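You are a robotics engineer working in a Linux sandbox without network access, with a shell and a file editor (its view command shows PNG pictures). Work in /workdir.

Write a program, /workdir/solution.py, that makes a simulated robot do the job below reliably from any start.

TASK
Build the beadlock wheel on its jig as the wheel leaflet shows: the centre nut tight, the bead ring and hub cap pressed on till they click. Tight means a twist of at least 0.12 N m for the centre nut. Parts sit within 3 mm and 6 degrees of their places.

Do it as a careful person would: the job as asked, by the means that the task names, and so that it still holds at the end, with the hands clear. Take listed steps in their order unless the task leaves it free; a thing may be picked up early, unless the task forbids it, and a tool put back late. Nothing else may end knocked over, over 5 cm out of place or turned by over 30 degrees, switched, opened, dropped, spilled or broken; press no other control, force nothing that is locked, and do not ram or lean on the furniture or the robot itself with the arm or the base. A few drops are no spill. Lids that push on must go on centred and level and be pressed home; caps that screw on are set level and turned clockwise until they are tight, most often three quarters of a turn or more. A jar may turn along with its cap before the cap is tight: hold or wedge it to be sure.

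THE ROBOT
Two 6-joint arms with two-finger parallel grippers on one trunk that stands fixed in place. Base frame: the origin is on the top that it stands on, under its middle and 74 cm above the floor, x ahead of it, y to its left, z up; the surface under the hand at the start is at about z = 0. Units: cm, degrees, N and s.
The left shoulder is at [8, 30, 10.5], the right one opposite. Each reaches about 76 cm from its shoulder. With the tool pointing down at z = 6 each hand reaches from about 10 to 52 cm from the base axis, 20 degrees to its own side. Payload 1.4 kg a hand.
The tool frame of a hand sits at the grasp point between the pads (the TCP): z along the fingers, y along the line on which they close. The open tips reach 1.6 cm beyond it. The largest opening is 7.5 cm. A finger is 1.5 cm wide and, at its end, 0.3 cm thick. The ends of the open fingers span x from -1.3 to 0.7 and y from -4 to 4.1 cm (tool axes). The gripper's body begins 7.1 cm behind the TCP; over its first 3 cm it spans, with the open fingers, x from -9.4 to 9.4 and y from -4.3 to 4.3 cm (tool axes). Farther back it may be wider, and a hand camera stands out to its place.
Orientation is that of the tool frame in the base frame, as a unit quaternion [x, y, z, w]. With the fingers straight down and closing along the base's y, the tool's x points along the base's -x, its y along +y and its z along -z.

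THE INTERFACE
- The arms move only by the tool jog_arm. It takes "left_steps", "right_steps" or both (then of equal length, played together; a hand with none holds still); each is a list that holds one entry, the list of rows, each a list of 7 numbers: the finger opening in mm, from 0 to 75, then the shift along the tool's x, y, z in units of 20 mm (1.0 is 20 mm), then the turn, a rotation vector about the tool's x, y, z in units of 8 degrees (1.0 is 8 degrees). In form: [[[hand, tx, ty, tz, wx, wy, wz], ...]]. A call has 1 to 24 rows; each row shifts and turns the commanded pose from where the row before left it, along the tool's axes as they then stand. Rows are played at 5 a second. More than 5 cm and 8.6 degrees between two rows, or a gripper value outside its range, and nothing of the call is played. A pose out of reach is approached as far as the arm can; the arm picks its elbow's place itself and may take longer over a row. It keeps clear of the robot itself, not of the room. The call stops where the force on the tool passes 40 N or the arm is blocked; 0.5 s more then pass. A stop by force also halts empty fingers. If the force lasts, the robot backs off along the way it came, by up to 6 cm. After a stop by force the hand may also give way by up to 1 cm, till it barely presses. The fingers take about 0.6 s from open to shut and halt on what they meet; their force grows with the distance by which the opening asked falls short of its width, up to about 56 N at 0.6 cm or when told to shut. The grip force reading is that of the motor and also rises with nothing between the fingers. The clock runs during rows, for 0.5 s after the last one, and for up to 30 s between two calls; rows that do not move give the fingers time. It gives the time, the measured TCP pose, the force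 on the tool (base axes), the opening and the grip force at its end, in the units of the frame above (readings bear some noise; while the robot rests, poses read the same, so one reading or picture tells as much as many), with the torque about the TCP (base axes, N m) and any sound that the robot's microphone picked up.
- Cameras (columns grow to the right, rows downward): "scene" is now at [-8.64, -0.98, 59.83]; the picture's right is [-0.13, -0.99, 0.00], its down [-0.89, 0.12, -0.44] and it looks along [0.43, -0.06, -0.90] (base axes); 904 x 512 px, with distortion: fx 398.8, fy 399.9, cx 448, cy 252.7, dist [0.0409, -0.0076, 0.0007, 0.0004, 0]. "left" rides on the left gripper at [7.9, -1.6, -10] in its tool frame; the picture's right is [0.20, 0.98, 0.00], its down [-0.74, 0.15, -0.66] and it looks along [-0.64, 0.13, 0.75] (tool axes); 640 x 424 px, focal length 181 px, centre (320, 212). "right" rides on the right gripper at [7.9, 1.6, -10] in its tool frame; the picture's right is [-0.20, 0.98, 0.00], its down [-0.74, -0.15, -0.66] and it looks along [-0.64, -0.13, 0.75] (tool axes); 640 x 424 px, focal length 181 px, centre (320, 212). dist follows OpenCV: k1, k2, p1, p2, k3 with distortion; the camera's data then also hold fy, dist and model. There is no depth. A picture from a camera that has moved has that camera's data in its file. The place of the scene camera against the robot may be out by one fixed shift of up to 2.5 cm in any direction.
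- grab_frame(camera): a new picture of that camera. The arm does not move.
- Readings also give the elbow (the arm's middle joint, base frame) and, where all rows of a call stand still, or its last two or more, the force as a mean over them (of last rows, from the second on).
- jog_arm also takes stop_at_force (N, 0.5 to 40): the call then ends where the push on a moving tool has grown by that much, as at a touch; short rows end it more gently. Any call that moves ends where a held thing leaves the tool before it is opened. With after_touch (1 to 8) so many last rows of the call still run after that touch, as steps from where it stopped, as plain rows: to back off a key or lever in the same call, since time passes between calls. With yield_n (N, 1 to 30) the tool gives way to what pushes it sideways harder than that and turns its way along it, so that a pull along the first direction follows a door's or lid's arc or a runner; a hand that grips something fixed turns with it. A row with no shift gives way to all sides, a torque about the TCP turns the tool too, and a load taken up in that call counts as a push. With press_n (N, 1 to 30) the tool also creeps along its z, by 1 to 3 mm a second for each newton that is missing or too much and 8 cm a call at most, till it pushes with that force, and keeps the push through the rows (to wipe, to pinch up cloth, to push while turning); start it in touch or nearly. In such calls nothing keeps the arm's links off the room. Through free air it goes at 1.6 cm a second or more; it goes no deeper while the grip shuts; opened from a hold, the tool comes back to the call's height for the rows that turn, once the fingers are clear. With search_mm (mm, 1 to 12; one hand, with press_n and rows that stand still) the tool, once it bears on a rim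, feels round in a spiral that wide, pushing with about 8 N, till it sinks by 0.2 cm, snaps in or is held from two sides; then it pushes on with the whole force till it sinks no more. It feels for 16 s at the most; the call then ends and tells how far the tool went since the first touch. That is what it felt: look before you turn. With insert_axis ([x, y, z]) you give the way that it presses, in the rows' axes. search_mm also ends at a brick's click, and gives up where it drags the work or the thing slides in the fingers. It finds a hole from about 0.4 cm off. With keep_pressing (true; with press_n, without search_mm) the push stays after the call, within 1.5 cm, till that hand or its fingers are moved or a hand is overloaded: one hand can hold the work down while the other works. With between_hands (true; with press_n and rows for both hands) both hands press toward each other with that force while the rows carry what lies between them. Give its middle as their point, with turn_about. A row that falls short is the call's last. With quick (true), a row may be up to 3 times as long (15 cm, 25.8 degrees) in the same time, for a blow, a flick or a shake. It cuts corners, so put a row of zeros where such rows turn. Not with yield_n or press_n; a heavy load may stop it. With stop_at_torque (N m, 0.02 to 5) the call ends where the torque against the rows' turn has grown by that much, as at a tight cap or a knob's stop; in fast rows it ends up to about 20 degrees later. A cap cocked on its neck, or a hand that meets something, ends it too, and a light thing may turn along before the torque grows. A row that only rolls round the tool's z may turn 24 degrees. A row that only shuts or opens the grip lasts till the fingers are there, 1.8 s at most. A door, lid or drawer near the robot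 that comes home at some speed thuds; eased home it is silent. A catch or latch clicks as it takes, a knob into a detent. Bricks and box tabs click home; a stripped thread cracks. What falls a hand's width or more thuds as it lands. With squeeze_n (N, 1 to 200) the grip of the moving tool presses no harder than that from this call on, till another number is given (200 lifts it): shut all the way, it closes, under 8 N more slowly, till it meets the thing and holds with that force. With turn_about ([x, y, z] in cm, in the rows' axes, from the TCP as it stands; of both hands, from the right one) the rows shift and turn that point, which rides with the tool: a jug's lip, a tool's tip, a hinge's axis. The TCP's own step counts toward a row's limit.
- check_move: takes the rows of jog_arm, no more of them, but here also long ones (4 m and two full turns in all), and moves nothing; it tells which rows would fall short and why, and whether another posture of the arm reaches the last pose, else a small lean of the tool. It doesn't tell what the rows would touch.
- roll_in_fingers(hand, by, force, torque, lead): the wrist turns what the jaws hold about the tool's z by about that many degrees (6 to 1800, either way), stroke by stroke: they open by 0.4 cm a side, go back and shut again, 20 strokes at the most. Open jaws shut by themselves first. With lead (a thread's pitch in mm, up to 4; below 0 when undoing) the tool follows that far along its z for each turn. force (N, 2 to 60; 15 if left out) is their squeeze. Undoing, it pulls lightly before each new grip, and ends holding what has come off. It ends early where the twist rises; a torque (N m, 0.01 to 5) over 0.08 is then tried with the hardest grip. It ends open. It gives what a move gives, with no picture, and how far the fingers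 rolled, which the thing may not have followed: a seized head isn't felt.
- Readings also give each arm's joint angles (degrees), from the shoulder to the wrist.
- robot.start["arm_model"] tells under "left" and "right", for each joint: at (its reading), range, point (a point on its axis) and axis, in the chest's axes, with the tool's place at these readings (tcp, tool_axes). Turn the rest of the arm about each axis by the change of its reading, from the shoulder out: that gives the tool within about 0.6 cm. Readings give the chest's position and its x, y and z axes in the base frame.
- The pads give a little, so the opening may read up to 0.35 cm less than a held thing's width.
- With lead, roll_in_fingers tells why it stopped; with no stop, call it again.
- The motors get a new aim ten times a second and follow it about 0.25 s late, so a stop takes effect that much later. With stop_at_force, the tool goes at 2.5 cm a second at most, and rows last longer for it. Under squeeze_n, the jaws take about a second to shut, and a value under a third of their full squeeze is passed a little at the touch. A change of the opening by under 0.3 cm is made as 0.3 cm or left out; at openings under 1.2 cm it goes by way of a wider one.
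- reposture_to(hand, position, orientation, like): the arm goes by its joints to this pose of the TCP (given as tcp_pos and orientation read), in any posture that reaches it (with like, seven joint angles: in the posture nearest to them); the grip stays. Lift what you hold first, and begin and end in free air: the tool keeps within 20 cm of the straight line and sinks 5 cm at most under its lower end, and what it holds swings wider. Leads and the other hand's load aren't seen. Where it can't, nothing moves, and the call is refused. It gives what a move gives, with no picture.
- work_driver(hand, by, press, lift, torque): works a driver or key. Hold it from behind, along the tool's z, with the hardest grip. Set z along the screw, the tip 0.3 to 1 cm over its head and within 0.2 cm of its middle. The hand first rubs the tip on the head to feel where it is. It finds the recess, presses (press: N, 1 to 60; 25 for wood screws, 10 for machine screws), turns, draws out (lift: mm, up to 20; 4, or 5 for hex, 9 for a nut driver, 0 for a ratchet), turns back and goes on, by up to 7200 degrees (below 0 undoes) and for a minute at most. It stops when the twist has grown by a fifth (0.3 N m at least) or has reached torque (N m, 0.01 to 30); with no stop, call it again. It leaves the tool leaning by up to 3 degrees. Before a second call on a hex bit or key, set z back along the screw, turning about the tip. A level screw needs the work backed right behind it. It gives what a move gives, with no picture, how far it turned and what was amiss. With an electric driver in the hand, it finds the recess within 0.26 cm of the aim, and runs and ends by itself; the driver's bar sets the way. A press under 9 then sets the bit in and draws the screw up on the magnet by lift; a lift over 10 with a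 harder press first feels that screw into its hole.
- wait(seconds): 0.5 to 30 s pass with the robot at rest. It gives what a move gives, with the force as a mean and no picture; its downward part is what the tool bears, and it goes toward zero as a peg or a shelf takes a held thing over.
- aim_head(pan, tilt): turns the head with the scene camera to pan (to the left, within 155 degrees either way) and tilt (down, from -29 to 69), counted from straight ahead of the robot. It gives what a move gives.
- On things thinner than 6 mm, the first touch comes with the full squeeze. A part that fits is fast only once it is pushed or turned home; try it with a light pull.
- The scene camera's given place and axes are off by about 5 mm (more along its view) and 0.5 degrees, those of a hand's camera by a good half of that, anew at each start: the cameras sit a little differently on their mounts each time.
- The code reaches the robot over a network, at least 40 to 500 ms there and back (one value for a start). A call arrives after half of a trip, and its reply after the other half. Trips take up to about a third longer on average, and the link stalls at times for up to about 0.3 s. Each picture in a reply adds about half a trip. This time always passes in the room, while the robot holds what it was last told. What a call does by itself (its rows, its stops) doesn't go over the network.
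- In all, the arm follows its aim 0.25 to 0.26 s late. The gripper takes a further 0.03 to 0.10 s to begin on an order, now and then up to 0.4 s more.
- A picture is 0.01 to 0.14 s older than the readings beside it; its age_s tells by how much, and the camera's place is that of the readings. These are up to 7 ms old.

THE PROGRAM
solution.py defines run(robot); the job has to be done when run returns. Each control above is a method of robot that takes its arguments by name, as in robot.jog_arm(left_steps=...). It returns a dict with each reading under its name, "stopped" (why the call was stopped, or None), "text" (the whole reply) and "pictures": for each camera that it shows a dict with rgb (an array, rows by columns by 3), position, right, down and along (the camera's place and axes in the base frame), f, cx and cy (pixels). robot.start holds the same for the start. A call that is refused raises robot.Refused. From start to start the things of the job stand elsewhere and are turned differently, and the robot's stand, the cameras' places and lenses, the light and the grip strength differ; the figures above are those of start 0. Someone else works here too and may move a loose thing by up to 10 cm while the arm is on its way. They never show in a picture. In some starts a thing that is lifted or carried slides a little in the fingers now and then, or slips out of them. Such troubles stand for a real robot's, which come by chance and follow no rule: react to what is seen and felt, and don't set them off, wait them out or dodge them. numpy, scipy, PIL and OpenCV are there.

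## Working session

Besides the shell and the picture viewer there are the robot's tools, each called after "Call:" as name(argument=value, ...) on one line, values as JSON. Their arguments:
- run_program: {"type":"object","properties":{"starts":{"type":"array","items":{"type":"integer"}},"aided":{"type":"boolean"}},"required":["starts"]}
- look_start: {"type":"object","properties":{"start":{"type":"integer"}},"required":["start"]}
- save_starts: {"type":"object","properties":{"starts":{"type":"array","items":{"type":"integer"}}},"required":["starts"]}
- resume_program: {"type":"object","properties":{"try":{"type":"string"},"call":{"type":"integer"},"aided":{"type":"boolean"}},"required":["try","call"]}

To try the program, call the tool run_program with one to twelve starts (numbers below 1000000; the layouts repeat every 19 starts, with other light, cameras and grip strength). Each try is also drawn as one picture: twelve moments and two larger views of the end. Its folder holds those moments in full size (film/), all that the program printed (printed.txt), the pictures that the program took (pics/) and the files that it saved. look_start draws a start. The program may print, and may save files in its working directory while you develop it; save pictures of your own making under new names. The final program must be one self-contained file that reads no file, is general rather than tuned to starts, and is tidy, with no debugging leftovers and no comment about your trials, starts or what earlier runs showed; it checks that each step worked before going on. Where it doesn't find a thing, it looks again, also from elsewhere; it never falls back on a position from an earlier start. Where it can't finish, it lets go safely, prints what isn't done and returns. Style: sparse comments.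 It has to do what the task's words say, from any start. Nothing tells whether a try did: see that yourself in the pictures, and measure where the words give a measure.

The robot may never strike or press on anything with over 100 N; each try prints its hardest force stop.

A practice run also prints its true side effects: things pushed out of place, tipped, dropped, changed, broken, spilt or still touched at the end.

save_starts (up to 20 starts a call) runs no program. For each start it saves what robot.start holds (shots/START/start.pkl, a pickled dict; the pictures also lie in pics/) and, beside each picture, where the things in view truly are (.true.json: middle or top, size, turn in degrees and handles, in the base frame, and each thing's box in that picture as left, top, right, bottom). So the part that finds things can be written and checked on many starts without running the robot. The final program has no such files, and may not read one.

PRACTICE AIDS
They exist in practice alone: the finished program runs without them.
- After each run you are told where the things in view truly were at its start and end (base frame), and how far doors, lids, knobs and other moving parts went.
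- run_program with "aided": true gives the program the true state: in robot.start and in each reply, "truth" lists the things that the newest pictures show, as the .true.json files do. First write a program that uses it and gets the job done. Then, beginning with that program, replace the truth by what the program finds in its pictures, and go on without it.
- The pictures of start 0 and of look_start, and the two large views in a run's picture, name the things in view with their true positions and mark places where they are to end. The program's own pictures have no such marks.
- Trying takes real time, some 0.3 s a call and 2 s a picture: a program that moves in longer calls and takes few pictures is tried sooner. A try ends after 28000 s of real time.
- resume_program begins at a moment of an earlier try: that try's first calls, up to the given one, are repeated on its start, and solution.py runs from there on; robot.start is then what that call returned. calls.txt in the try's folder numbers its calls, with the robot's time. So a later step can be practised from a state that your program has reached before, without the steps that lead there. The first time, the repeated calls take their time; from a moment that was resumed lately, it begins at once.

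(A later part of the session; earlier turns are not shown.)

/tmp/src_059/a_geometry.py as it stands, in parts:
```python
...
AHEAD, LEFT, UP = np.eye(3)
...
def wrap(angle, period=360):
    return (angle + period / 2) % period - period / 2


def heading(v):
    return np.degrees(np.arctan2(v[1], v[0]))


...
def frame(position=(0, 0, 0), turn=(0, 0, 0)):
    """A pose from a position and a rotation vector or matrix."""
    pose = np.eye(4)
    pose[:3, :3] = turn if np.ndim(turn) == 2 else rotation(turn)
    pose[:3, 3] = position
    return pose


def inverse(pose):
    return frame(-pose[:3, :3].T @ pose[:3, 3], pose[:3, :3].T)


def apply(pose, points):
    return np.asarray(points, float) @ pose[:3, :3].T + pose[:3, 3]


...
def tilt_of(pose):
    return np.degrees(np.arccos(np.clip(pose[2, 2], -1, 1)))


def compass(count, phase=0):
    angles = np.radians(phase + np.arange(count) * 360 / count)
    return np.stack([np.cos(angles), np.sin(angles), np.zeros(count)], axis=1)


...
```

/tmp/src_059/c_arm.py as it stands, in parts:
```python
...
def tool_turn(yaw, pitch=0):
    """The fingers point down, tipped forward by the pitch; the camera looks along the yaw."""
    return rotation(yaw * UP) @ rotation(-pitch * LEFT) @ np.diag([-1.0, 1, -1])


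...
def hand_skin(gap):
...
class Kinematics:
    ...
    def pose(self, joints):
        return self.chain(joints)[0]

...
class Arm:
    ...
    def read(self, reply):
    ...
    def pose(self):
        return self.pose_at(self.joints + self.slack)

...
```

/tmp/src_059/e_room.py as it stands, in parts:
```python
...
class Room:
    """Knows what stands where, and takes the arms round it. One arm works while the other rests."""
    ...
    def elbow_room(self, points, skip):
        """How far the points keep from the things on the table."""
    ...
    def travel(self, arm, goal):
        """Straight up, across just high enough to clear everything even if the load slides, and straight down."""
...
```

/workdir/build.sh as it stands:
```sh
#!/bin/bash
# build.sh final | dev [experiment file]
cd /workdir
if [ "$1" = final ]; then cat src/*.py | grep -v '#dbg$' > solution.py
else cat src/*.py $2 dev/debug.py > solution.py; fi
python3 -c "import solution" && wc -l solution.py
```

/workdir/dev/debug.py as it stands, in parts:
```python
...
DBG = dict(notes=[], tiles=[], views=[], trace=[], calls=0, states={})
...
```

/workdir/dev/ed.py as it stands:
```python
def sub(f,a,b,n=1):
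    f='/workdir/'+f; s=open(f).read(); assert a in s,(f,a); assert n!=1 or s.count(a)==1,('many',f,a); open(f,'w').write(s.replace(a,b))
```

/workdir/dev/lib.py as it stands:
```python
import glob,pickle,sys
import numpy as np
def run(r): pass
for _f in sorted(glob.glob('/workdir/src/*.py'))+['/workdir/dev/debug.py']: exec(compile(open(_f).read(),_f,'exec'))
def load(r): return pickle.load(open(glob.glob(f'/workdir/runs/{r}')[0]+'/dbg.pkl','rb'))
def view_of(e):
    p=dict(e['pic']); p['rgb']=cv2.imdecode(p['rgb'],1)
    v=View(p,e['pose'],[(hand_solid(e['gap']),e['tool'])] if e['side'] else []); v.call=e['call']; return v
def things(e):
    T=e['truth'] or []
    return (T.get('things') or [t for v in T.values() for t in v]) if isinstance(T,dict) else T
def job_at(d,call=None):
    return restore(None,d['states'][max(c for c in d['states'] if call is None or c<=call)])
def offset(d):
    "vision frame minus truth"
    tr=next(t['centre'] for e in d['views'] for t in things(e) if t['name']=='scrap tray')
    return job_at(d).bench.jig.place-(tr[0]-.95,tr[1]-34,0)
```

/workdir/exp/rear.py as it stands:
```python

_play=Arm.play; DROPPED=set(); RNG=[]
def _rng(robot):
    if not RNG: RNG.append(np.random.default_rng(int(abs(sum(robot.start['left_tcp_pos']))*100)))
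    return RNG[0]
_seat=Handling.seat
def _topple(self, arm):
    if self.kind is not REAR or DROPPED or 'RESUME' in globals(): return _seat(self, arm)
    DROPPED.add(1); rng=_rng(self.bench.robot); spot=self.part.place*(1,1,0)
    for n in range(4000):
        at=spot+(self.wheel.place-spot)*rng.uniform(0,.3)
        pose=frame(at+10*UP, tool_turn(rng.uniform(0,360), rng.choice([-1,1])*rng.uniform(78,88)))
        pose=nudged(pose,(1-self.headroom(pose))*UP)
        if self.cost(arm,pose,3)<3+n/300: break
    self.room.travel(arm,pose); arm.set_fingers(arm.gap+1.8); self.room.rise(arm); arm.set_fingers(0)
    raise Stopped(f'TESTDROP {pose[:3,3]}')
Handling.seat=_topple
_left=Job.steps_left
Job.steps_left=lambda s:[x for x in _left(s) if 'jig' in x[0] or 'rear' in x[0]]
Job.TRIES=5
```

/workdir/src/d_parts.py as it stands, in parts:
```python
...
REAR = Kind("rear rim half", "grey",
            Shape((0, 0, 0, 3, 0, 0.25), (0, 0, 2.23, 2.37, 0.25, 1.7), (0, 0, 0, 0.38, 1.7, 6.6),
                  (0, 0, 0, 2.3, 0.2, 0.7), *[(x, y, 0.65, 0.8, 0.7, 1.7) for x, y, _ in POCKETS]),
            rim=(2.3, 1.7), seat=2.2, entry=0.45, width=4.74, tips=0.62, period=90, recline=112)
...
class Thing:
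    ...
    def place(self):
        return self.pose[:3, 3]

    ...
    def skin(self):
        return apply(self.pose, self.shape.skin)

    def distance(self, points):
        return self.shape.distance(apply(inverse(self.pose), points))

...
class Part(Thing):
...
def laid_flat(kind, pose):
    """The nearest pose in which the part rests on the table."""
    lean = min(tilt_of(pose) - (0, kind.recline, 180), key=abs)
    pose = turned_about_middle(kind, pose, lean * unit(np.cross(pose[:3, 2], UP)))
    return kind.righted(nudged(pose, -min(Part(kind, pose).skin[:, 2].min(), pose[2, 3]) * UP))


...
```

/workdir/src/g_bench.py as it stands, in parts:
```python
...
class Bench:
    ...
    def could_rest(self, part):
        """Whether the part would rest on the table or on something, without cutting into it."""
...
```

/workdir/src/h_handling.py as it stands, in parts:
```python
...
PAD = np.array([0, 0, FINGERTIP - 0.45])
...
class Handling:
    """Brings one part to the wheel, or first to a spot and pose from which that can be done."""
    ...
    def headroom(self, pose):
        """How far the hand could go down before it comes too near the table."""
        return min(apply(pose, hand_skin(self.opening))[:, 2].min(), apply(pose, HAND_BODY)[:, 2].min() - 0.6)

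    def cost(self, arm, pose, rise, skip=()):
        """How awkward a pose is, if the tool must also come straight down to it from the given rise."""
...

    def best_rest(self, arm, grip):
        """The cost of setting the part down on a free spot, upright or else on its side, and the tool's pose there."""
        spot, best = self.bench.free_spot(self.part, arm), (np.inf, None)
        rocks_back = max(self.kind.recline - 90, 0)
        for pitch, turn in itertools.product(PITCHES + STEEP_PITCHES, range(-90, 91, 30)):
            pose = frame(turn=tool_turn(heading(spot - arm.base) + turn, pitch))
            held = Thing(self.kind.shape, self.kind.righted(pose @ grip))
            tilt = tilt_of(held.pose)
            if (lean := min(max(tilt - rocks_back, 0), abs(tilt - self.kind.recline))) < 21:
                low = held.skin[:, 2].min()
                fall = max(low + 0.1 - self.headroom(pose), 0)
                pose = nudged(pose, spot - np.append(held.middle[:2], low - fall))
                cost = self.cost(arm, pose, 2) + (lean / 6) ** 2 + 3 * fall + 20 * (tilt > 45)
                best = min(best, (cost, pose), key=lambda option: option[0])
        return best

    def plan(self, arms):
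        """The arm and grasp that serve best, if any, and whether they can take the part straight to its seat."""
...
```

```bash
cd /workdir; for s in 83 92 82; do echo == $s; grep -v -E "found|cal |spurned|work |EXTRA" runs/062_start$s/notes.txt | cut -c1-170; done; cat dev/truth.py dev/tiles.py
```

```text
== 83
[0] ===== find the jig
[23] mount left [ 0.04 -0.01 -0.38] [-0.04  0.01  0.03] 0.78
[45] mount right [-0.52  0.25  0.29] [-0.    0.    0.01] 0.82
[47] ===== fit the rear rim half
[47] plan rear rim half left True 1.18 pitch 0.00 [ 66.  18. 108.  59.  89.  13.]
[50]   track brass weight [ 0.1  -0.12  0.  ] [0. 0. 0.] 0.58 0.58 17
[50]   track rear rim half [ 0.05 -0.1   0.  ] [ 0.    0.   81.96] 0.30 0.30 17
[50] plan rear rim half left True 0.67 pitch 0.00 [ 66.  18. 108.  59.  89.  13.]
[52]   settle [0.11 1.07 1.31] [ 0.07 -0.01  0.12]
[53]   settle [ 0.32  0.1  -0.5 ] [ 0.24 -0.03  0.03]
[55] gripped 4.70 24.00 [ 0.42 -0.33 -0.15]
[56]   grip [-0.4  0.1 -0. ] [ 0.   0.  -0.4] 0.21 4.70
[63] TROUBLE TESTDROP [20.08  2.97 10.35]
[70] ===== again
[81]   located rear rim half [23.32  9.05  1.63] 112.00 0.53 False True
[81] plan rear rim half left False 22.51 pitch 39.00 [ 24.   2. 141.  36.  51. 100.]
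[84]   track rear rim half [ 0.09 -0.17  0.  ] [ 5.58 17.68 -7.34] 0.33 0.33 17
[84] plan rear rim half left False 22.01 pitch 39.00 [ 25.   2. 141.  36.  51. 101.]
[86]   settle [-0.6   0.04  0.94] [-0.05  0.08  0.02]
[88] gripped 5.85 25.40 [-0.64  0.08  1.18]
[89]   grip [-0.4 -0.1 -0.3] [-0.8 -0.   1. ] 0.36 5.85
[92] put down [24.55 21.8   0.  ] 28.12 45.00 [ 0.32 -0.07 -2.77] [ 0.8 -0.8 -0.1]
[97] ===== fit the rear rim half
[97] plan rear rim half left True 0.93 pitch 0.00 [ 16.  -2. 131.  55.  90.  38.]
[99]   track rear rim half [-0.29  0.2   0.  ] [-0.   -0.    8.74] 0.38 0.38 17
[100]   check every row is in reach
[101]   check every row is in reach
[101] plan rear rim half left True 0.52 pitch 0.00 [ 15.  -3. 132.  56.  90.  38.]
[103]   settle [ 0.46 -1.38  0.29] [-0.12 -0.36 -0.28]
[104]   settle [ 0.1  -0.4   0.06] [-0.02  0.    0.07]
[106] gripped 4.72 24.20 [ 0.17 -0.16 -0.27]
[107]   grip [-0.8 -0.1  0. ] [-0.  -0.  -0.5] 0.27 4.72
[111]   grip [-0.1 -0.  -0.1] [-0.   0.   0.4] 0.27 4.72
[111]   wheel [ 0.51 -0.48  0.13] -0.54 0.74
[111]   settle [-0.17  1.08  0.33] [ 0.13  0.02 -0.56]
[112]   settle [0.27 0.   1.72] [-0.02 -0.1  -0.03]
[120] seated rear rim half [ 0.7 -0.3  0. ] [-1.6 -0.8  0.2] 0.30 0.29
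[120] ===== end
== 92
[0] ===== find the jig
[23] mount left [ 0.27  0.1  -0.23] [-0.01  0.02  0.  ] 0.82
[46] mount right [-0.47  0.11  0.23] [-0.04  0.    0.04] 0.79
[48] ===== fit the rear rim half
[48] plan rear rim half left True 0.92 pitch 0.00 [ 28.  11. 117.  54.  89.  25.]
[50]   track rear rim half [0.25 0.19 0.  ] [0.   0.   0.17] 0.39 0.39 17
[50] plan rear rim half left True 0.42 pitch 0.00 [ 27.  11. 117.  54.  89.  25.]
[52]   settle [-0.23  0.49 -0.88] [ 0.19 -0.05  0.01]
[54] gripped 4.72 21.80 [-0.32  0.47 -0.64]
[55]   grip [ 0.3  0.1 -0. ] [ 0.  -0.   0.2] 0.34 4.72
[62] TROUBLE TESTDROP [26.98 12.59 11.42]
[69] ===== again
[78]   located rear rim half [26.23 18.41  1.63] 112.00 0.42 False True
[78] plan rear rim half left False 29.84 pitch 39.00 [ -1.   2. 141.  44.  51.  81.]
[81]   track rear rim half [ 0.14 -0.14  0.  ] [  7.19  64.51 -26.35] 0.38 0.38 17
[81] plan rear rim half left False 28.57 pitch 39.00 [ -0.   2. 141.  44.  51.  82.]
[83]   settle [-1.12  0.15  0.59] [ 0.01  0.27 -0.07]
[84]   settle [ 0.66 -0.47  1.09] [-0.09 -0.23 -0.12]
[86] gripped 5.88 22.80 [ 0.44 -0.46  1.48]
[87]   grip [-0.3  0.8 -0.2] [-1.2  0.   1.4] 0.42 5.88
[90] put down [26.48 21.49  0.  ] 33.98 39.00 [-0.11 -0.99  0.45] [-0.7 -1.2  1.5]
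[95] ===== fit the rear rim half
[96]   check every row is in reach
[97]   check every row is in reach
[97] plan rear rim half left True 1.00 pitch 0.00 [ 27.   3. 126.  53.  89. -26.]
[100]   track rear rim half [-1.77 -1.43 -0.  ] [ 0.   -0.   23.26] 0.04 0.37 17
[101]   check every row is in reach
[102]   check every row is in reach
[102] plan rear rim half left True 1.03 pitch 0.00 [ 18.  -2. 131.  53.  89.  50.]
[105]   track inner ring [0.06 0.2  0.  ] [0. 0. 0.] 0.57 0.57 18
[105]   track rear rim half [0.03 0.06 0.  ] [0.   0.   0.81] 0.39 0.39 17
[105] plan rear rim half left True 0.52 pitch 0.00 [ 18.  -2. 131.  53.  89.  50.]
[107]   settle [-0.83  0.54 -0.99] [0.11 0.09 0.19]
[108]   settle [-0.21  0.49 -1.26] [ 0.07 -0.04 -0.05]
[110] gripped 4.72 22.80 [ 0.15  0.27 -1.35]
[111]   grip [-0.4  0.1  0. ] [0.  0.  1.2] 0.33 4.72
[115]   grip [-0.1 -0.1 -0.1] [0.  0.  0.3] 0.28 4.72
[115]   wheel [ 0.66 -0.03  0.23] -0.47 0.71
[115]   settle [-0.3  -0.92  1.04] [ 0.04  0.09 -0.57]
[116]   settle [-1.06  0.72 -1.4 ] [-0.02  0.06 -0.23]
[117]   settle [-1.05  0.61 -1.45] [ 0.03  0.13 -0.22]
[118]   settle [ 0.86 -1.08 -0.16] [-0.   -0.22  0.1 ]
[126] seated rear rim half [ 0.4  0.5 -0. ] [-0.2 -1.3 -0.2] 0.30 0.28
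[126] ===== end
== 82
[0] ===== find the jig
[23] mount left [-0.04  0.18 -0.13] [-0.02  0.    0.  ] 0.80
[45] mount right [-0.38 -0.17  0.21] [0.   0.01 0.01] 0.77
[47] ===== fit the rear rim half
[47] plan rear rim half left True 1.22 pitch 0.00 [ 37.  -9. 137.  51.  88.  48.]
[49]   track centre nut [0.01 0.01 0.  ] [0. 0. 0.] 0.56 0.56 18
[49]   track rear rim half [-0.03  0.13  0.  ] [0.   0.   1.43] 0.45 0.45 18
[49] plan rear rim half left True 0.71 pitch 0.00 [ 37.  -9. 137.  51.  88.  48.]
[51]   settle [ 0.47 -0.18  0.43] [ 0.13 -0.08  0.29]
[53] gripped 4.69 24.30 [ 1.41 -0.27  0.54]
[54]   grip [-0.6 -0.   0. ] [ 0.  -0.   0.7] 0.41 4.69
[54] TROUBLE the left arm has no way there
[57] STOP stopped in row 7 (left hand): the held thing left the tool; the commanded pose is now the measured one [16.11 14.45  5.46] [-1.1  0.6 -0.4] [-0.01 -0.05  0.  ] 
[57] TROUBLE stopped in row 7 (left hand): the held thing left the tool; the commanded pose is now the measured one
[64] ===== again
[72]   located rear rim half [18.36 14.49  3.3 ] 0.00 0.40 False True
[73]   check every row is in reach
[74]   check every row is in reach
[74] plan rear rim half left True 1.40 pitch 0.00 [ 60.  -4. 132.  51.  88. -38.]
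[77]   track rear rim half [ 0.17 -0.03  0.  ] [ 0.   -0.    0.06] 0.36 0.36 18
[78]   check every row is in reach
[79]   check every row is in reach
[79] plan rear rim half left True 0.87 pitch 0.00 [ 59.  -3. 132.  51.  88. -38.]
[81]   settle [0.25 0.28 0.83] [-0.01 -0.04 -0.12]
[83] gripped 4.72 24.10 [0.29 0.26 1.12]
[84]   grip [-0.1  0.1  0. ] [-0.  -0.  -0.2] 0.31 4.72
[87]   grip [ 0.1 -0.   0.1] [-0.   0.   0.6] 0.33 4.72
[87]   wheel [-0.12  0.4   0.14] 1.44 0.81
[87]   settle [0.56 0.04 1.19] [-0.02  0.18 -0.53]
[88]   settle [ 0.68 -0.33 -0.51] [0.   0.01 0.23]
[89]   settle [0.78 0.53 0.83] [ 0.05 -0.1  -0.08]
[90]   settle [ 0.17 -0.01 -0.14] [-0.   -0.13  0.03]
[97] seated rear rim half [-0.2 -0.1  0.1] [-0.9 -0.9  0.6] 0.31 0.28
[97] ===== end
import sys,pickle,glob,numpy as np
d=pickle.load(open(glob.glob(f'/workdir/runs/{sys.argv[1]}')[0]+'/dbg.pkl','rb'))
lo,hi=(map(int,sys.argv[2:4]) if len(sys.argv)>3 else (0,9999)); last={}
for e in d['views']:
    T=e['truth'] or []
    if isinstance(T,dict): T=T.get('things') or [t for v in T.values() for t in v]
    out=[]
    for t in T:
        k=t['name']; c=(*t['centre'],t.get('yaw',0)/50)
        L=last.setdefault(k,[])
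        if not any(np.abs(np.array(c)-o).max()<.06 for o in (L if 'weight' in k or 'thumb' in k else L[-1:])):
            if L and ('weight' not in k or len(L)>=4) and 'thumb' not in k: out.append(f"{k[:7]} {t['centre']} {t.get('yaw'):.0f} t{t.get('tilt')}"+(f" {t['size']}" if '-s' in sys.argv else ''))
            L.append(c)
    if out and lo<=e['call']<=hi: print(e['call'],' | '.join(out))
import sys,pickle,cv2,numpy as np,glob
d=pickle.load(open(glob.glob(f'/workdir/runs/{sys.argv[1]}')[0]+'/dbg.pkl','rb'))
lo,hi=map(int,sys.argv[2:4]); key=sys.argv[4] if len(sys.argv)>4 else ''
ims=[cv2.imdecode(t[2],1) for t in d['tiles'] if lo<=t[0]<=hi and key in t[1]][:25]; c=min(5,len(ims))
while len(ims)%c: ims.append(ims[0]*0)
cv2.imwrite('/workdir/v/a.png',np.vstack([np.hstack(ims[i:i+c]) for i in range(0,len(ims),c)]))
```

View /workdir/runs/062_start92/film.png

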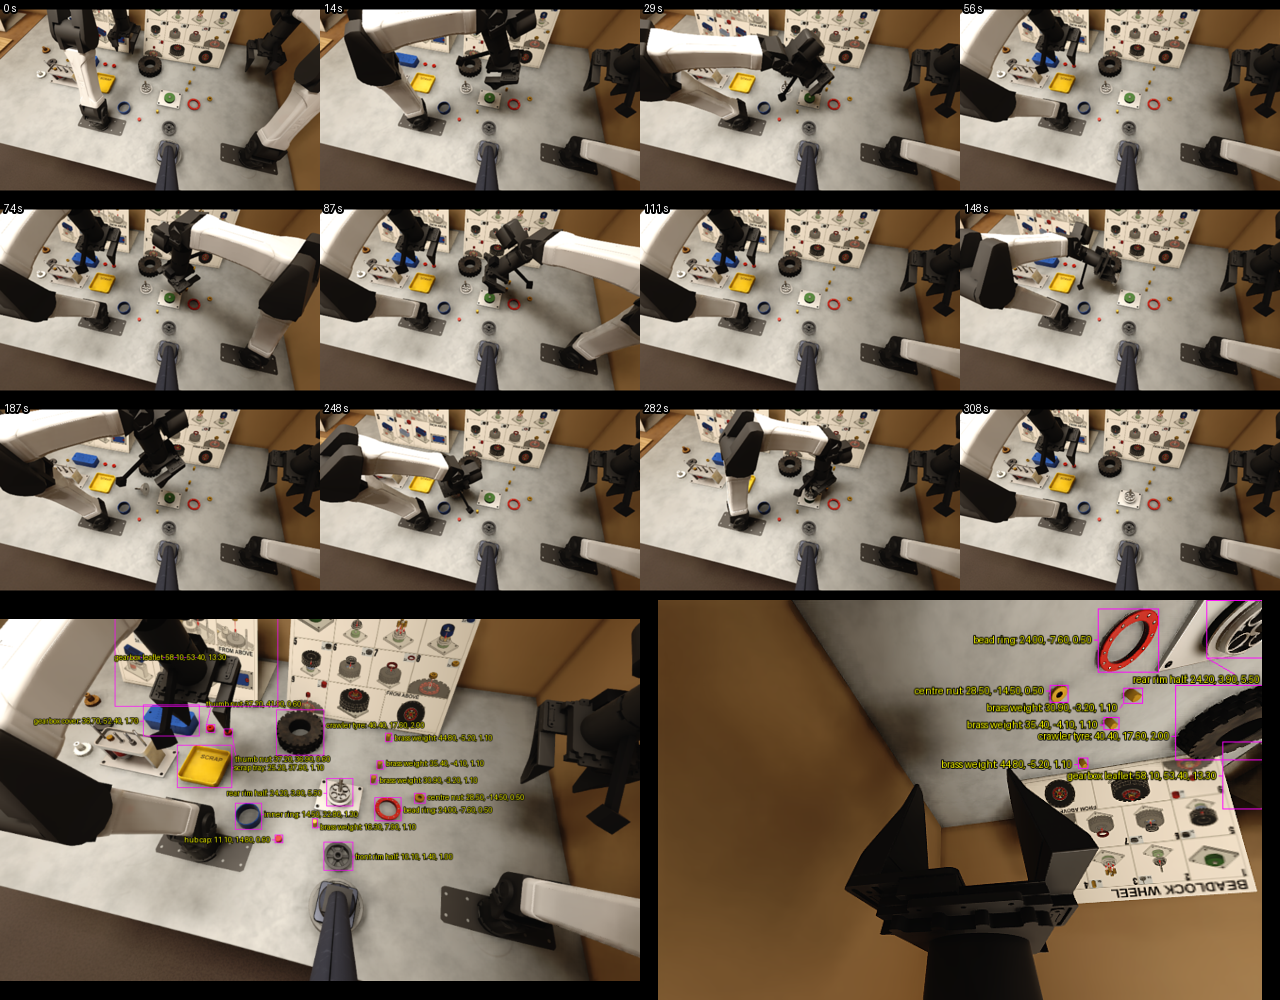

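```bash
cd /workdir && cd dev && cat > toppled.py <<'P'
from lib import *
import time
r=sys.argv[1]; d=load(r); c=min(c for c in d['states'] if c>10); rng=np.random.default_rng(1)
Room.allows=lambda s,a,p:True
for n in range(int(sys.argv[2])):
    b=job_at(d,c).bench; part=next(p for p in b.loose if p.kind is REAR); b.room.things.remove(part); p0=part.place.copy()
    while True:
        at=p0+(b.jig.place-p0)*rng.uniform(0,1)+rng.normal(0,4,3)*(1,1,0); h=rng.uniform(0,360)
        part.pose=laid_flat(REAR,frame(at,compass(1,h)[0]*112))
        if b.could_rest(part) and min(t.distance(part.skin) for t in b.room.things)>0: break
    b.room.things.append(part); H=Handling(b,part); DBG['notes']=[]; t=time.time(); plan=H.plan(b.workers)
    out='NONE'
    if plan:
        arm,g,_=plan; grip=inverse(g)@part.pose; cost,pose=H.best_rest(arm,grip)
        out=f"{DBG['notes'][-1][23:]} graspcost {H.cost(arm,g,3.5):.1f} room {b.room.elbow_room(apply(g,hand_skin(H.opening)),[part]):.1f} rest tilt {tilt_of(pose@grip):.0f} low {Thing(REAR.shape,pose@grip).skin[:,2].min():.1f}"
    print(part.place[:2].round(), round(heading(part.pose[:,2])), out, round(time.time()-t),flush=True)
P
(timeout 200 python3 toppled.py 062_start92 14 > /tmp/a.txt & timeout 200 python3 toppled.py 062_start83 14 > /tmp/b.txt; wait); cat /tmp/a.txt /tmp/b.txt
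```

```text
[29. 11.] 22 left False 33.13 pitch 0.00 [ 31.  15. 108.  59.  89.  54.] graspcost 0.3 room 2.2 rest tilt 112 low 0.0 2
[35.  5.] 131 left False 25.54 pitch 45.00 [ 38.  -0. 136.   1.  81.  -8.] graspcost 0.1 room 2.0 rest tilt 35 low 0.0 3
[23. 18.] 80 left False 33.00 pitch 0.00 [ 43.  -6. 130.  57.  89. -57.] graspcost 0.5 room 2.4 rest tilt 112 low 0.0 2
[27. 14.] -149 right False 25.99 pitch 45.00 [ 71.  25. 102.  16. 115.  31.] graspcost 0.6 room 1.6 rest tilt 35 low 0.0 4
[32. 13.] 122 left False 43.88 pitch 45.00 [ 23. -12. 145.   9.  66. -26.] graspcost 18.5 room -0.5 rest tilt 35 low -0.0 2
[31. 14.] -131 right False 29.28 pitch 39.00 [62. 29. 94. 18. 96. 10.] graspcost 1.6 room 1.0 rest tilt 34 low 0.0 3
[23. 11.] -158 right False 29.65 pitch 39.00 [ 75.  24. 100.  31. 118.  47.] graspcost 2.0 room 1.3 rest tilt 34 low 0.0 3
[24. 13.] 161 left False 32.72 pitch 0.00 [ 38.   7. 118.  57.  89.  20.] graspcost 0.2 room 1.7 rest tilt 112 low 0.0 1
[27. 11.] 74 left False 26.01 pitch 45.00 [ 21.   1. 129.  46.  44. -83.] graspcost 0.6 room 2.0 rest tilt 35 low 0.0 3
[32.  3.] 71 left False 33.78 pitch 32.00 [ 37.  18. 105.  47.  59. -68.] graspcost 1.9 room 1.0 rest tilt 41 low -0.0 3
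[25. 14.] -165 left False 28.27 pitch 45.00 [ 60. -13. 141.  39. 132.  70.] graspcost 2.9 room 0.9 rest tilt 35 low -0.0 3
[23. 21.] 92 left False 32.90 pitch 0.00 [ 37.  -8. 132.  58.  89. -51.] graspcost 0.3 room 1.6 rest tilt 112 low 0.0 2
[18. 11.] 98 left False 32.98 pitch 0.00 [ 61.   2. 123.  57.  89. -22.] graspcost 0.4 room 2.6 rest tilt 112 low 0.0 1
[16. 11.] 112 left False 33.19 pitch 8.00 [ 63.   7. 119.  64.  90.  -5.] graspcost 0.4 room 3.5 rest tilt 112 low 0.0 1
[20.  6.] -80 right False 26.02 pitch 45.00 [ 59.   5. 128.  12.  62. -33.] graspcost 0.4 room 2.1 rest tilt 35 low 0.0 2
[21.  1.] -148 right False 31.30 pitch 39.00 [ 74.  -2. 132.  21. 114.  33.] graspcost 3.5 room 3.9 rest tilt 34 low 0.0 4
[24.  3.] -155 right False 30.78 pitch 45.00 [ 73.   6. 127.  16. 121.  37.] graspcost 5.2 room 1.5 rest tilt 35 low 0.0 4
[13.  7.] 80 right False 34.26 pitch 0.00 [79. 34. 79. 69. 90. -2.] graspcost 0.7 room 5.6 rest tilt 112 low 0.0 2
[20.  4.] -149 left False 33.40 pitch 0.00 [ 52.   9. 115.  61.  89.  84.] graspcost 0.8 room 3.4 rest tilt 112 low 0.0 3
[18.  4.] -103 right False 27.04 pitch 45.00 [ 67.  -4. 139.   3.  83.  -7.] graspcost 1.4 room 1.1 rest tilt 35 low 0.0 2
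[23.  2.] 122 left False 28.94 pitch 39.00 [ 58.  -8. 139.  14.  90.   1.] graspcost 0.9 room 1.2 rest tilt 28 low 0.3 3
[20.  1.] -131 right False 26.91 pitch 45.00 [ 72.  -7. 141.   6. 106.  16.] graspcost 1.3 room 3.3 rest tilt 35 low 0.0 3
[13.  3.] 171 left False 36.25 pitch 24.00 [ 57.  26. 102.  74.  71.  47.] graspcost 1.2 room 4.4 rest tilt 112 low 0.0 2
[23.  7.] -158 right False 30.63 pitch 45.00 [ 77.  13. 117.  22. 125.  44.] graspcost 5.0 room 1.7 rest tilt 35 low 0.0 3
[17.  4.] 161 left False 33.39 pitch 8.00 [ 57.  19. 104.  67.  84.  40.] graspcost 0.6 room 5.7 rest tilt 112 low 0.0 2
[18.  0.] 74 left False 25.84 pitch 45.00 [ 53.  -5. 138.  20.  55. -41.] graspcost 0.4 room 1.7 rest tilt 35 low -0.0 2
[18. -2.] 23 left False 22.76 pitch 39.00 [ 45.  33. 100.  69.  53.  64.] graspcost 1.5 room 1.1 rest tilt 28 low 0.3 3
[19.  5.] -165 left False 33.22 pitch 0.00 [ 52.   9. 115.  60.  89.  69.] graspcost 0.7 room 4.5 rest tilt 112 low 0.0 2
```

```bash
cd /workdir/dev && python3 - <<'P'
s=open('toppled.py').read()
s=s[:s.index("    b.room.things.append(part)")]+'''    b.room.things.append(part); out=f'{part.place[:2].round()} {heading(part.pose[:,2]):.0f}'
    for k in range(5):
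        H=Handling(b,part); plan=H.plan(b.workers)
        if not plan: out+=' NONE'; break
        arm,g,_=plan; grip=inverse(g)@part.pose; cost,pose=H.best_rest(arm,grip); part.tried.append(g)
        out+=f" | {arm.side[0]} p{180-tilt_of(g):.0f} room {b.room.elbow_room(apply(g,hand_skin(H.opening)),[part]):.1f}/{b.room.elbow_room(apply(pose,hand_skin(H.opening)),[part]):.1f} c{cost:.0f} -> t{tilt_of(pose@grip):.0f}"
        part.pose=laid_flat(REAR,pose@grip); out+=f" {part.place[:2].round()} h{wrap(heading(part.pose[:,2])-heading(part.place-arm.base)):.0f}"
        if not part.toppled: break
    print(out,flush=True)
'''
open('toppled.py','w').write(s)
P
(timeout 200 python3 toppled.py 062_start92 14 > /tmp/a.txt & timeout 200 python3 toppled.py 062_start84 14 > /tmp/b.txt; wait); cat /tmp/a.txt /tmp/b.txt
```

```text
[29. 11.] 22 | l p0 room 2.2/3.6 c20 -> t112 [24. 20.] h67 | l p0 room 3.0/3.6 c20 -> t112 [29. 20.] h-180 | l p0 room 3.6/3.6 c20 -> t112 [29. 20.] h-180 | l p0 room 3.6/3.6 c20 -> t112 [29. 20.] h-180 | l p0 room 3.6/3.6 c20 -> t112 [29. 20.] h-180
[35.  5.] 131 | l p45 room 2.0/1.6 c5 -> t35 [26. 22.] h-61
[23. 18.] 80 | l p0 room 2.4/3.6 c20 -> t112 [29. 20.] h-180 | l p0 room 3.6/3.6 c20 -> t112 [29. 20.] h-180 | l p0 room 3.6/3.6 c20 -> t112 [29. 20.] h-180 | l p0 room 3.6/3.6 c20 -> t112 [29. 20.] h-180 | l p32 room 2.0/0.5 c15 -> t41 [26. 22.] h-104
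[27. 14.] -149 | r p45 room 1.6/2.0 c5 -> t35 [ 12. -10.] h-50
[32. 13.] 122 | l p45 room -0.5/1.6 c5 -> t35 [26. 22.] h-103
[31. 14.] -131 | r p39 room 1.0/0.5 c9 -> t34 [ 12. -10.] h-32
[23. 11.] -158 | r p39 room 1.3/0.5 c9 -> t34 [ 12. -10.] h-54
[24. 13.] 161 | l p0 room 1.7/3.6 c20 -> t112 [29. 20.] h-180 | l p0 room 3.6/3.6 c20 -> t112 [29. 20.] h-180 | l p0 room 3.6/3.6 c20 -> t112 [29. 20.] h-180 | l p32 room 2.0/0.5 c15 -> t41 [26. 22.] h90
[27. 11.] 74 | l p45 room 2.0/1.6 c5 -> t35 [26. 22.] h118
[32.  3.] 71 | l p32 room 1.0/0.5 c15 -> t41 [26. 22.] h-96
[25. 14.] -165 | l p45 room 0.9/1.6 c5 -> t35 [26. 22.] h-56
[23. 21.] 92 | l p0 room 1.6/3.6 c20 -> t112 [29. 20.] h-180 | l p0 room 3.6/3.6 c20 -> t112 [29. 20.] h-180 | l p0 room 3.6/3.6 c20 -> t112 [29. 20.] h-180 | l p0 room 3.6/3.6 c20 -> t112 [29. 20.] h-180 | l p32 room 2.0/0.5 c15 -> t41 [26. 22.] h-91
[18. 11.] 98 | l p0 room 2.6/3.6 c20 -> t112 [29. 20.] h-180 | l p0 room 3.6/3.6 c20 -> t112 [29. 20.] h-180 | l p0 room 3.6/3.6 c20 -> t112 [29. 20.] h-180 | l p0 room 3.6/3.6 c20 -> t112 [29. 20.] h-180 | l p32 room 2.0/0.5 c15 -> t41 [26. 22.] h-89
[16. 11.] 112 | l p8 room 3.5/3.0 c20 -> t112 [29. 20.] h-180 | l p0 room 3.6/3.6 c20 -> t112 [29. 20.] h-180 | l p0 room 3.6/3.6 c20 -> t112 [29. 20.] h-180 | l p0 room 3.6/3.6 c20 -> t112 [29. 20.] h-180 | l p32 room 2.0/0.5 c15 -> t41 [26. 22.] h-41
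[26. 17.] -80 | r p39 room 1.0/0.8 c7 -> t34 [ 24. -15.] h-86
[24.  8.] -148 | r p39 room 1.1/0.8 c7 -> t34 [ 24. -15.] h92
[23. 26.] 80 | l p0 room 4.3/2.8 c20 -> t112 [27. 20.] h-180 | l p0 room 2.8/2.8 c20 -> t112 [27. 20.] h-180 | l p0 room 2.8/2.8 c20 -> t112 [27. 20.] h-180 | l p0 room 2.8/2.8 c20 -> t112 [27. 20.] h-180 | l p0 room 2.8/2.8 c20 -> t112 [27. 20.] h-180
[28. 19.] -149 | r p39 room 1.1/0.8 c7 -> t34 [ 24. -15.] h-45
[26. 19.] -103 | r p39 room 1.4/0.8 c7 -> t34 [ 24. -15.] h96
[31. 22.] -131 | r p45 room 0.3/2.0 c5 -> t35 [ 24. -15.] h-86
[20. 15.] 171 | r p39 room -0.0/0.8 c7 -> t34 [ 24. -15.] h112
[25. 19.] 161 | l p0 room 4.3/2.8 c20 -> t112 [27. 20.] h-180 | l p0 room 2.8/2.8 c20 -> t112 [27. 20.] h-180 | l p0 room 2.8/2.8 c20 -> t112 [27. 20.] h-180 | l p0 room 2.8/2.8 c20 -> t112 [27. 20.] h-180 | l p0 room 2.8/2.8 c20 -> t112 [27. 20.] h-180
[28. 18.] 74 | l p0 room 2.2/2.8 c20 -> t112 [27. 20.] h-180 | l p0 room 2.8/2.8 c20 -> t112 [27. 20.] h-180 | l p0 room 2.8/2.8 c20 -> t112 [27. 20.] h-180 | l p0 room 2.8/2.8 c20 -> t112 [27. 20.] h-180 | l p0 room 2.8/2.8 c20 -> t112 [27. 20.] h-180
[27. 19.] -165 | r p45 room 1.1/2.0 c5 -> t35 [ 24. -15.] h-48
[23. 28.] 92 | l p0 room 4.3/2.8 c20 -> t112 [27. 20.] h-180 | l p0 room 2.8/2.8 c20 -> t112 [27. 20.] h-180 | l p0 room 2.8/2.8 c20 -> t112 [27. 20.] h-180 | l p0 room 2.8/2.8 c20 -> t112 [27. 20.] h-180 | l p0 room 2.8/2.8 c20 -> t112 [27. 20.] h-180
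[20. 16.] 98 | l p8 room 2.0/2.1 c20 -> t112 [27. 20.] h-180 | l p0 room 2.8/2.8 c20 -> t112 [27. 20.] h-180 | l p0 room 2.8/2.8 c20 -> t112 [27. 20.] h-180 | l p0 room 2.8/2.8 c20 -> t112 [27. 20.] h-180 | l p0 room 2.8/2.8 c20 -> t112 [27. 20.] h-180
[29. 20.] -94 | r p39 room 0.9/0.8 c7 -> t34 [ 24. -15.] h-114
[23. 12.] 71 | l p45 room 0.5/1.6 c6 -> t35 [24. 21.] h46
```

```bash
cd /workdir/dev && python3 - <<'P'
from ed import sub
sub('src/h_handling.py','''                cost = self.cost(arm, pose, 2) + (lean / 6) ** 2 + 3 * fall + 20 * (tilt > 45)
''','''                cost = self.cost(arm, pose, 2) + (lean / 6) ** 2 + 3 * fall + 20 * (tilt > 45)
                if self.kind is REAR and tilt > 45 and cost < best[0]:
                    cost += self.regrasp_cost(Part(REAR, pose @ grip))
''')
sub('src/h_handling.py','''    def best_rest(self, arm, grip):''','''    def regrasp_cost(self, lying):
        """How awkward it would be to take a lying part from the side of its top, so as to stand it up."""
        yaw = heading(lying.pose[:, 2])
        grasps = [frame(lying.waist, turn) @ frame(-PAD) for turn in (tool_turn(yaw + 180, 39), tool_turn(yaw, -39))]
        return min(self.cost(arm, grasp, self.look_rise) for arm in self.bench.workers for grasp in grasps)

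    def best_rest(self, arm, grip):''')
P
(timeout 250 python3 toppled.py 062_start92 14 > /tmp/a.txt & timeout 250 python3 toppled.py 062_start84 14 > /tmp/b.txt; wait); cat /tmp/a.txt /tmp/b.txt
```

```text
[29. 11.] 22 | l p0 room 2.2/4.3 c21 -> t112 [28. 24.] h-98 | l p45 room 1.8/1.9 c5 -> t35 [26. 22.] h51
[35.  5.] 131 | l p45 room 2.0/1.6 c5 -> t35 [26. 22.] h-61
[23. 18.] 80 | l p8 room 2.4/2.7 c21 -> t112 [29. 23.] h-126 | l p45 room 1.5/1.6 c5 -> t35 [26. 22.] h-45
[27. 14.] -149 | r p45 room 1.6/2.0 c5 -> t35 [ 12. -10.] h-50
[32. 13.] 122 | l p45 room -0.5/1.6 c5 -> t35 [26. 22.] h-103
[31. 14.] -131 | r p39 room 1.0/0.5 c9 -> t34 [ 12. -10.] h-32
[23. 11.] -158 | r p39 room 1.3/0.5 c9 -> t34 [ 12. -10.] h-54
[24. 13.] 161 | l p8 room 1.8/2.7 c21 -> t112 [29. 23.] h-126 | l p45 room 1.5/1.6 c5 -> t35 [26. 22.] h114
[27. 11.] 74 | l p45 room 2.0/1.6 c5 -> t35 [26. 22.] h118
[32.  3.] 71 | l p32 room 1.0/0.5 c15 -> t41 [26. 22.] h-96
[25. 14.] -165 | l p45 room 0.9/1.6 c5 -> t35 [26. 22.] h-56
[23. 21.] 92 | l p8 room 1.6/2.7 c21 -> t112 [29. 23.] h-126 | l p45 room 1.5/1.6 c5 -> t35 [26. 22.] h120
[18. 11.] 98 | l p0 room 2.6/1.2 c21 -> t112 [29. 23.] h-126 | l p45 room 1.5/1.6 c5 -> t35 [26. 22.] h-53
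[16. 11.] 112 | l p0 room 3.5/1.2 c21 -> t112 [29. 23.] h-126 | l p45 room 1.5/1.6 c5 -> t35 [26. 22.] h63
[26. 17.] -80 | r p39 room 1.0/0.8 c7 -> t34 [ 24. -15.] h-86
[24.  8.] -148 | r p39 room 1.1/0.8 c7 -> t34 [ 24. -15.] h92
[23. 26.] 80 | l p0 room 4.3/3.9 c21 -> t112 [24. 18.] h127 | l p39 room 2.2/0.8 c7 -> t34 [24. 21.] h-126
[28. 19.] -149 | r p39 room 1.1/0.8 c7 -> t34 [ 24. -15.] h-45
[26. 19.] -103 | r p39 room 1.4/0.8 c7 -> t34 [ 24. -15.] h96
[31. 22.] -131 | r p45 room 0.3/2.0 c5 -> t35 [ 24. -15.] h-86
[20. 15.] 171 | r p39 room -0.0/0.8 c7 -> t34 [ 24. -15.] h112
[25. 19.] 161 | l p0 room 4.3/3.9 c21 -> t112 [24. 18.] h127 | l p39 room 2.2/0.8 c7 -> t34 [24. 21.] h-119
[28. 18.] 74 | l p32 room 1.8/-0.1 c17 -> t35 [24. 21.] h82
[27. 19.] -165 | r p45 room 1.1/2.0 c5 -> t35 [ 24. -15.] h-48
[23. 28.] 92 | l p0 room 4.3/3.9 c21 -> t112 [24. 18.] h127 | l p39 room 2.2/0.8 c7 -> t34 [24. 21.] h-124
[20. 16.] 98 | l p8 room 2.0/3.6 c21 -> t112 [24. 18.] h127 | l p39 room 2.2/0.8 c7 -> t34 [24. 21.] h-124
[29. 20.] -94 | r p39 room 0.9/0.8 c7 -> t34 [ 24. -15.] h-114
[23. 12.] 71 | l p45 room 0.5/1.6 c6 -> t35 [24. 21.] h46
```

```bash
cd /workdir && python3 - <<'P'
s=open('exp/rear.py').read()
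s=s.replace("rng.uniform(78,88)","rng.uniform(55,75)").replace("(1-self.headroom(pose))*UP","(3-self.headroom(pose))*UP").replace("rng.uniform(0,.3)","rng.uniform(0,.7)")
s=s.replace("""        if self.cost(arm,pose,3)<3+n/300: break
    self.room.travel(arm,pose); arm.set_fingers""","""        if self.cost(arm,pose,3)<3+n/300:
            try: self.room.travel(arm,pose); break
            except Stopped: raise
            except Failure: pass
    arm.set_fingers""").replace("Job.TRIES=5","Job.TRIES=6")
open('exp/rear.py','w').write(s)
P
./build.sh dev exp/rear.py
```

```text
2217 solution.py
```

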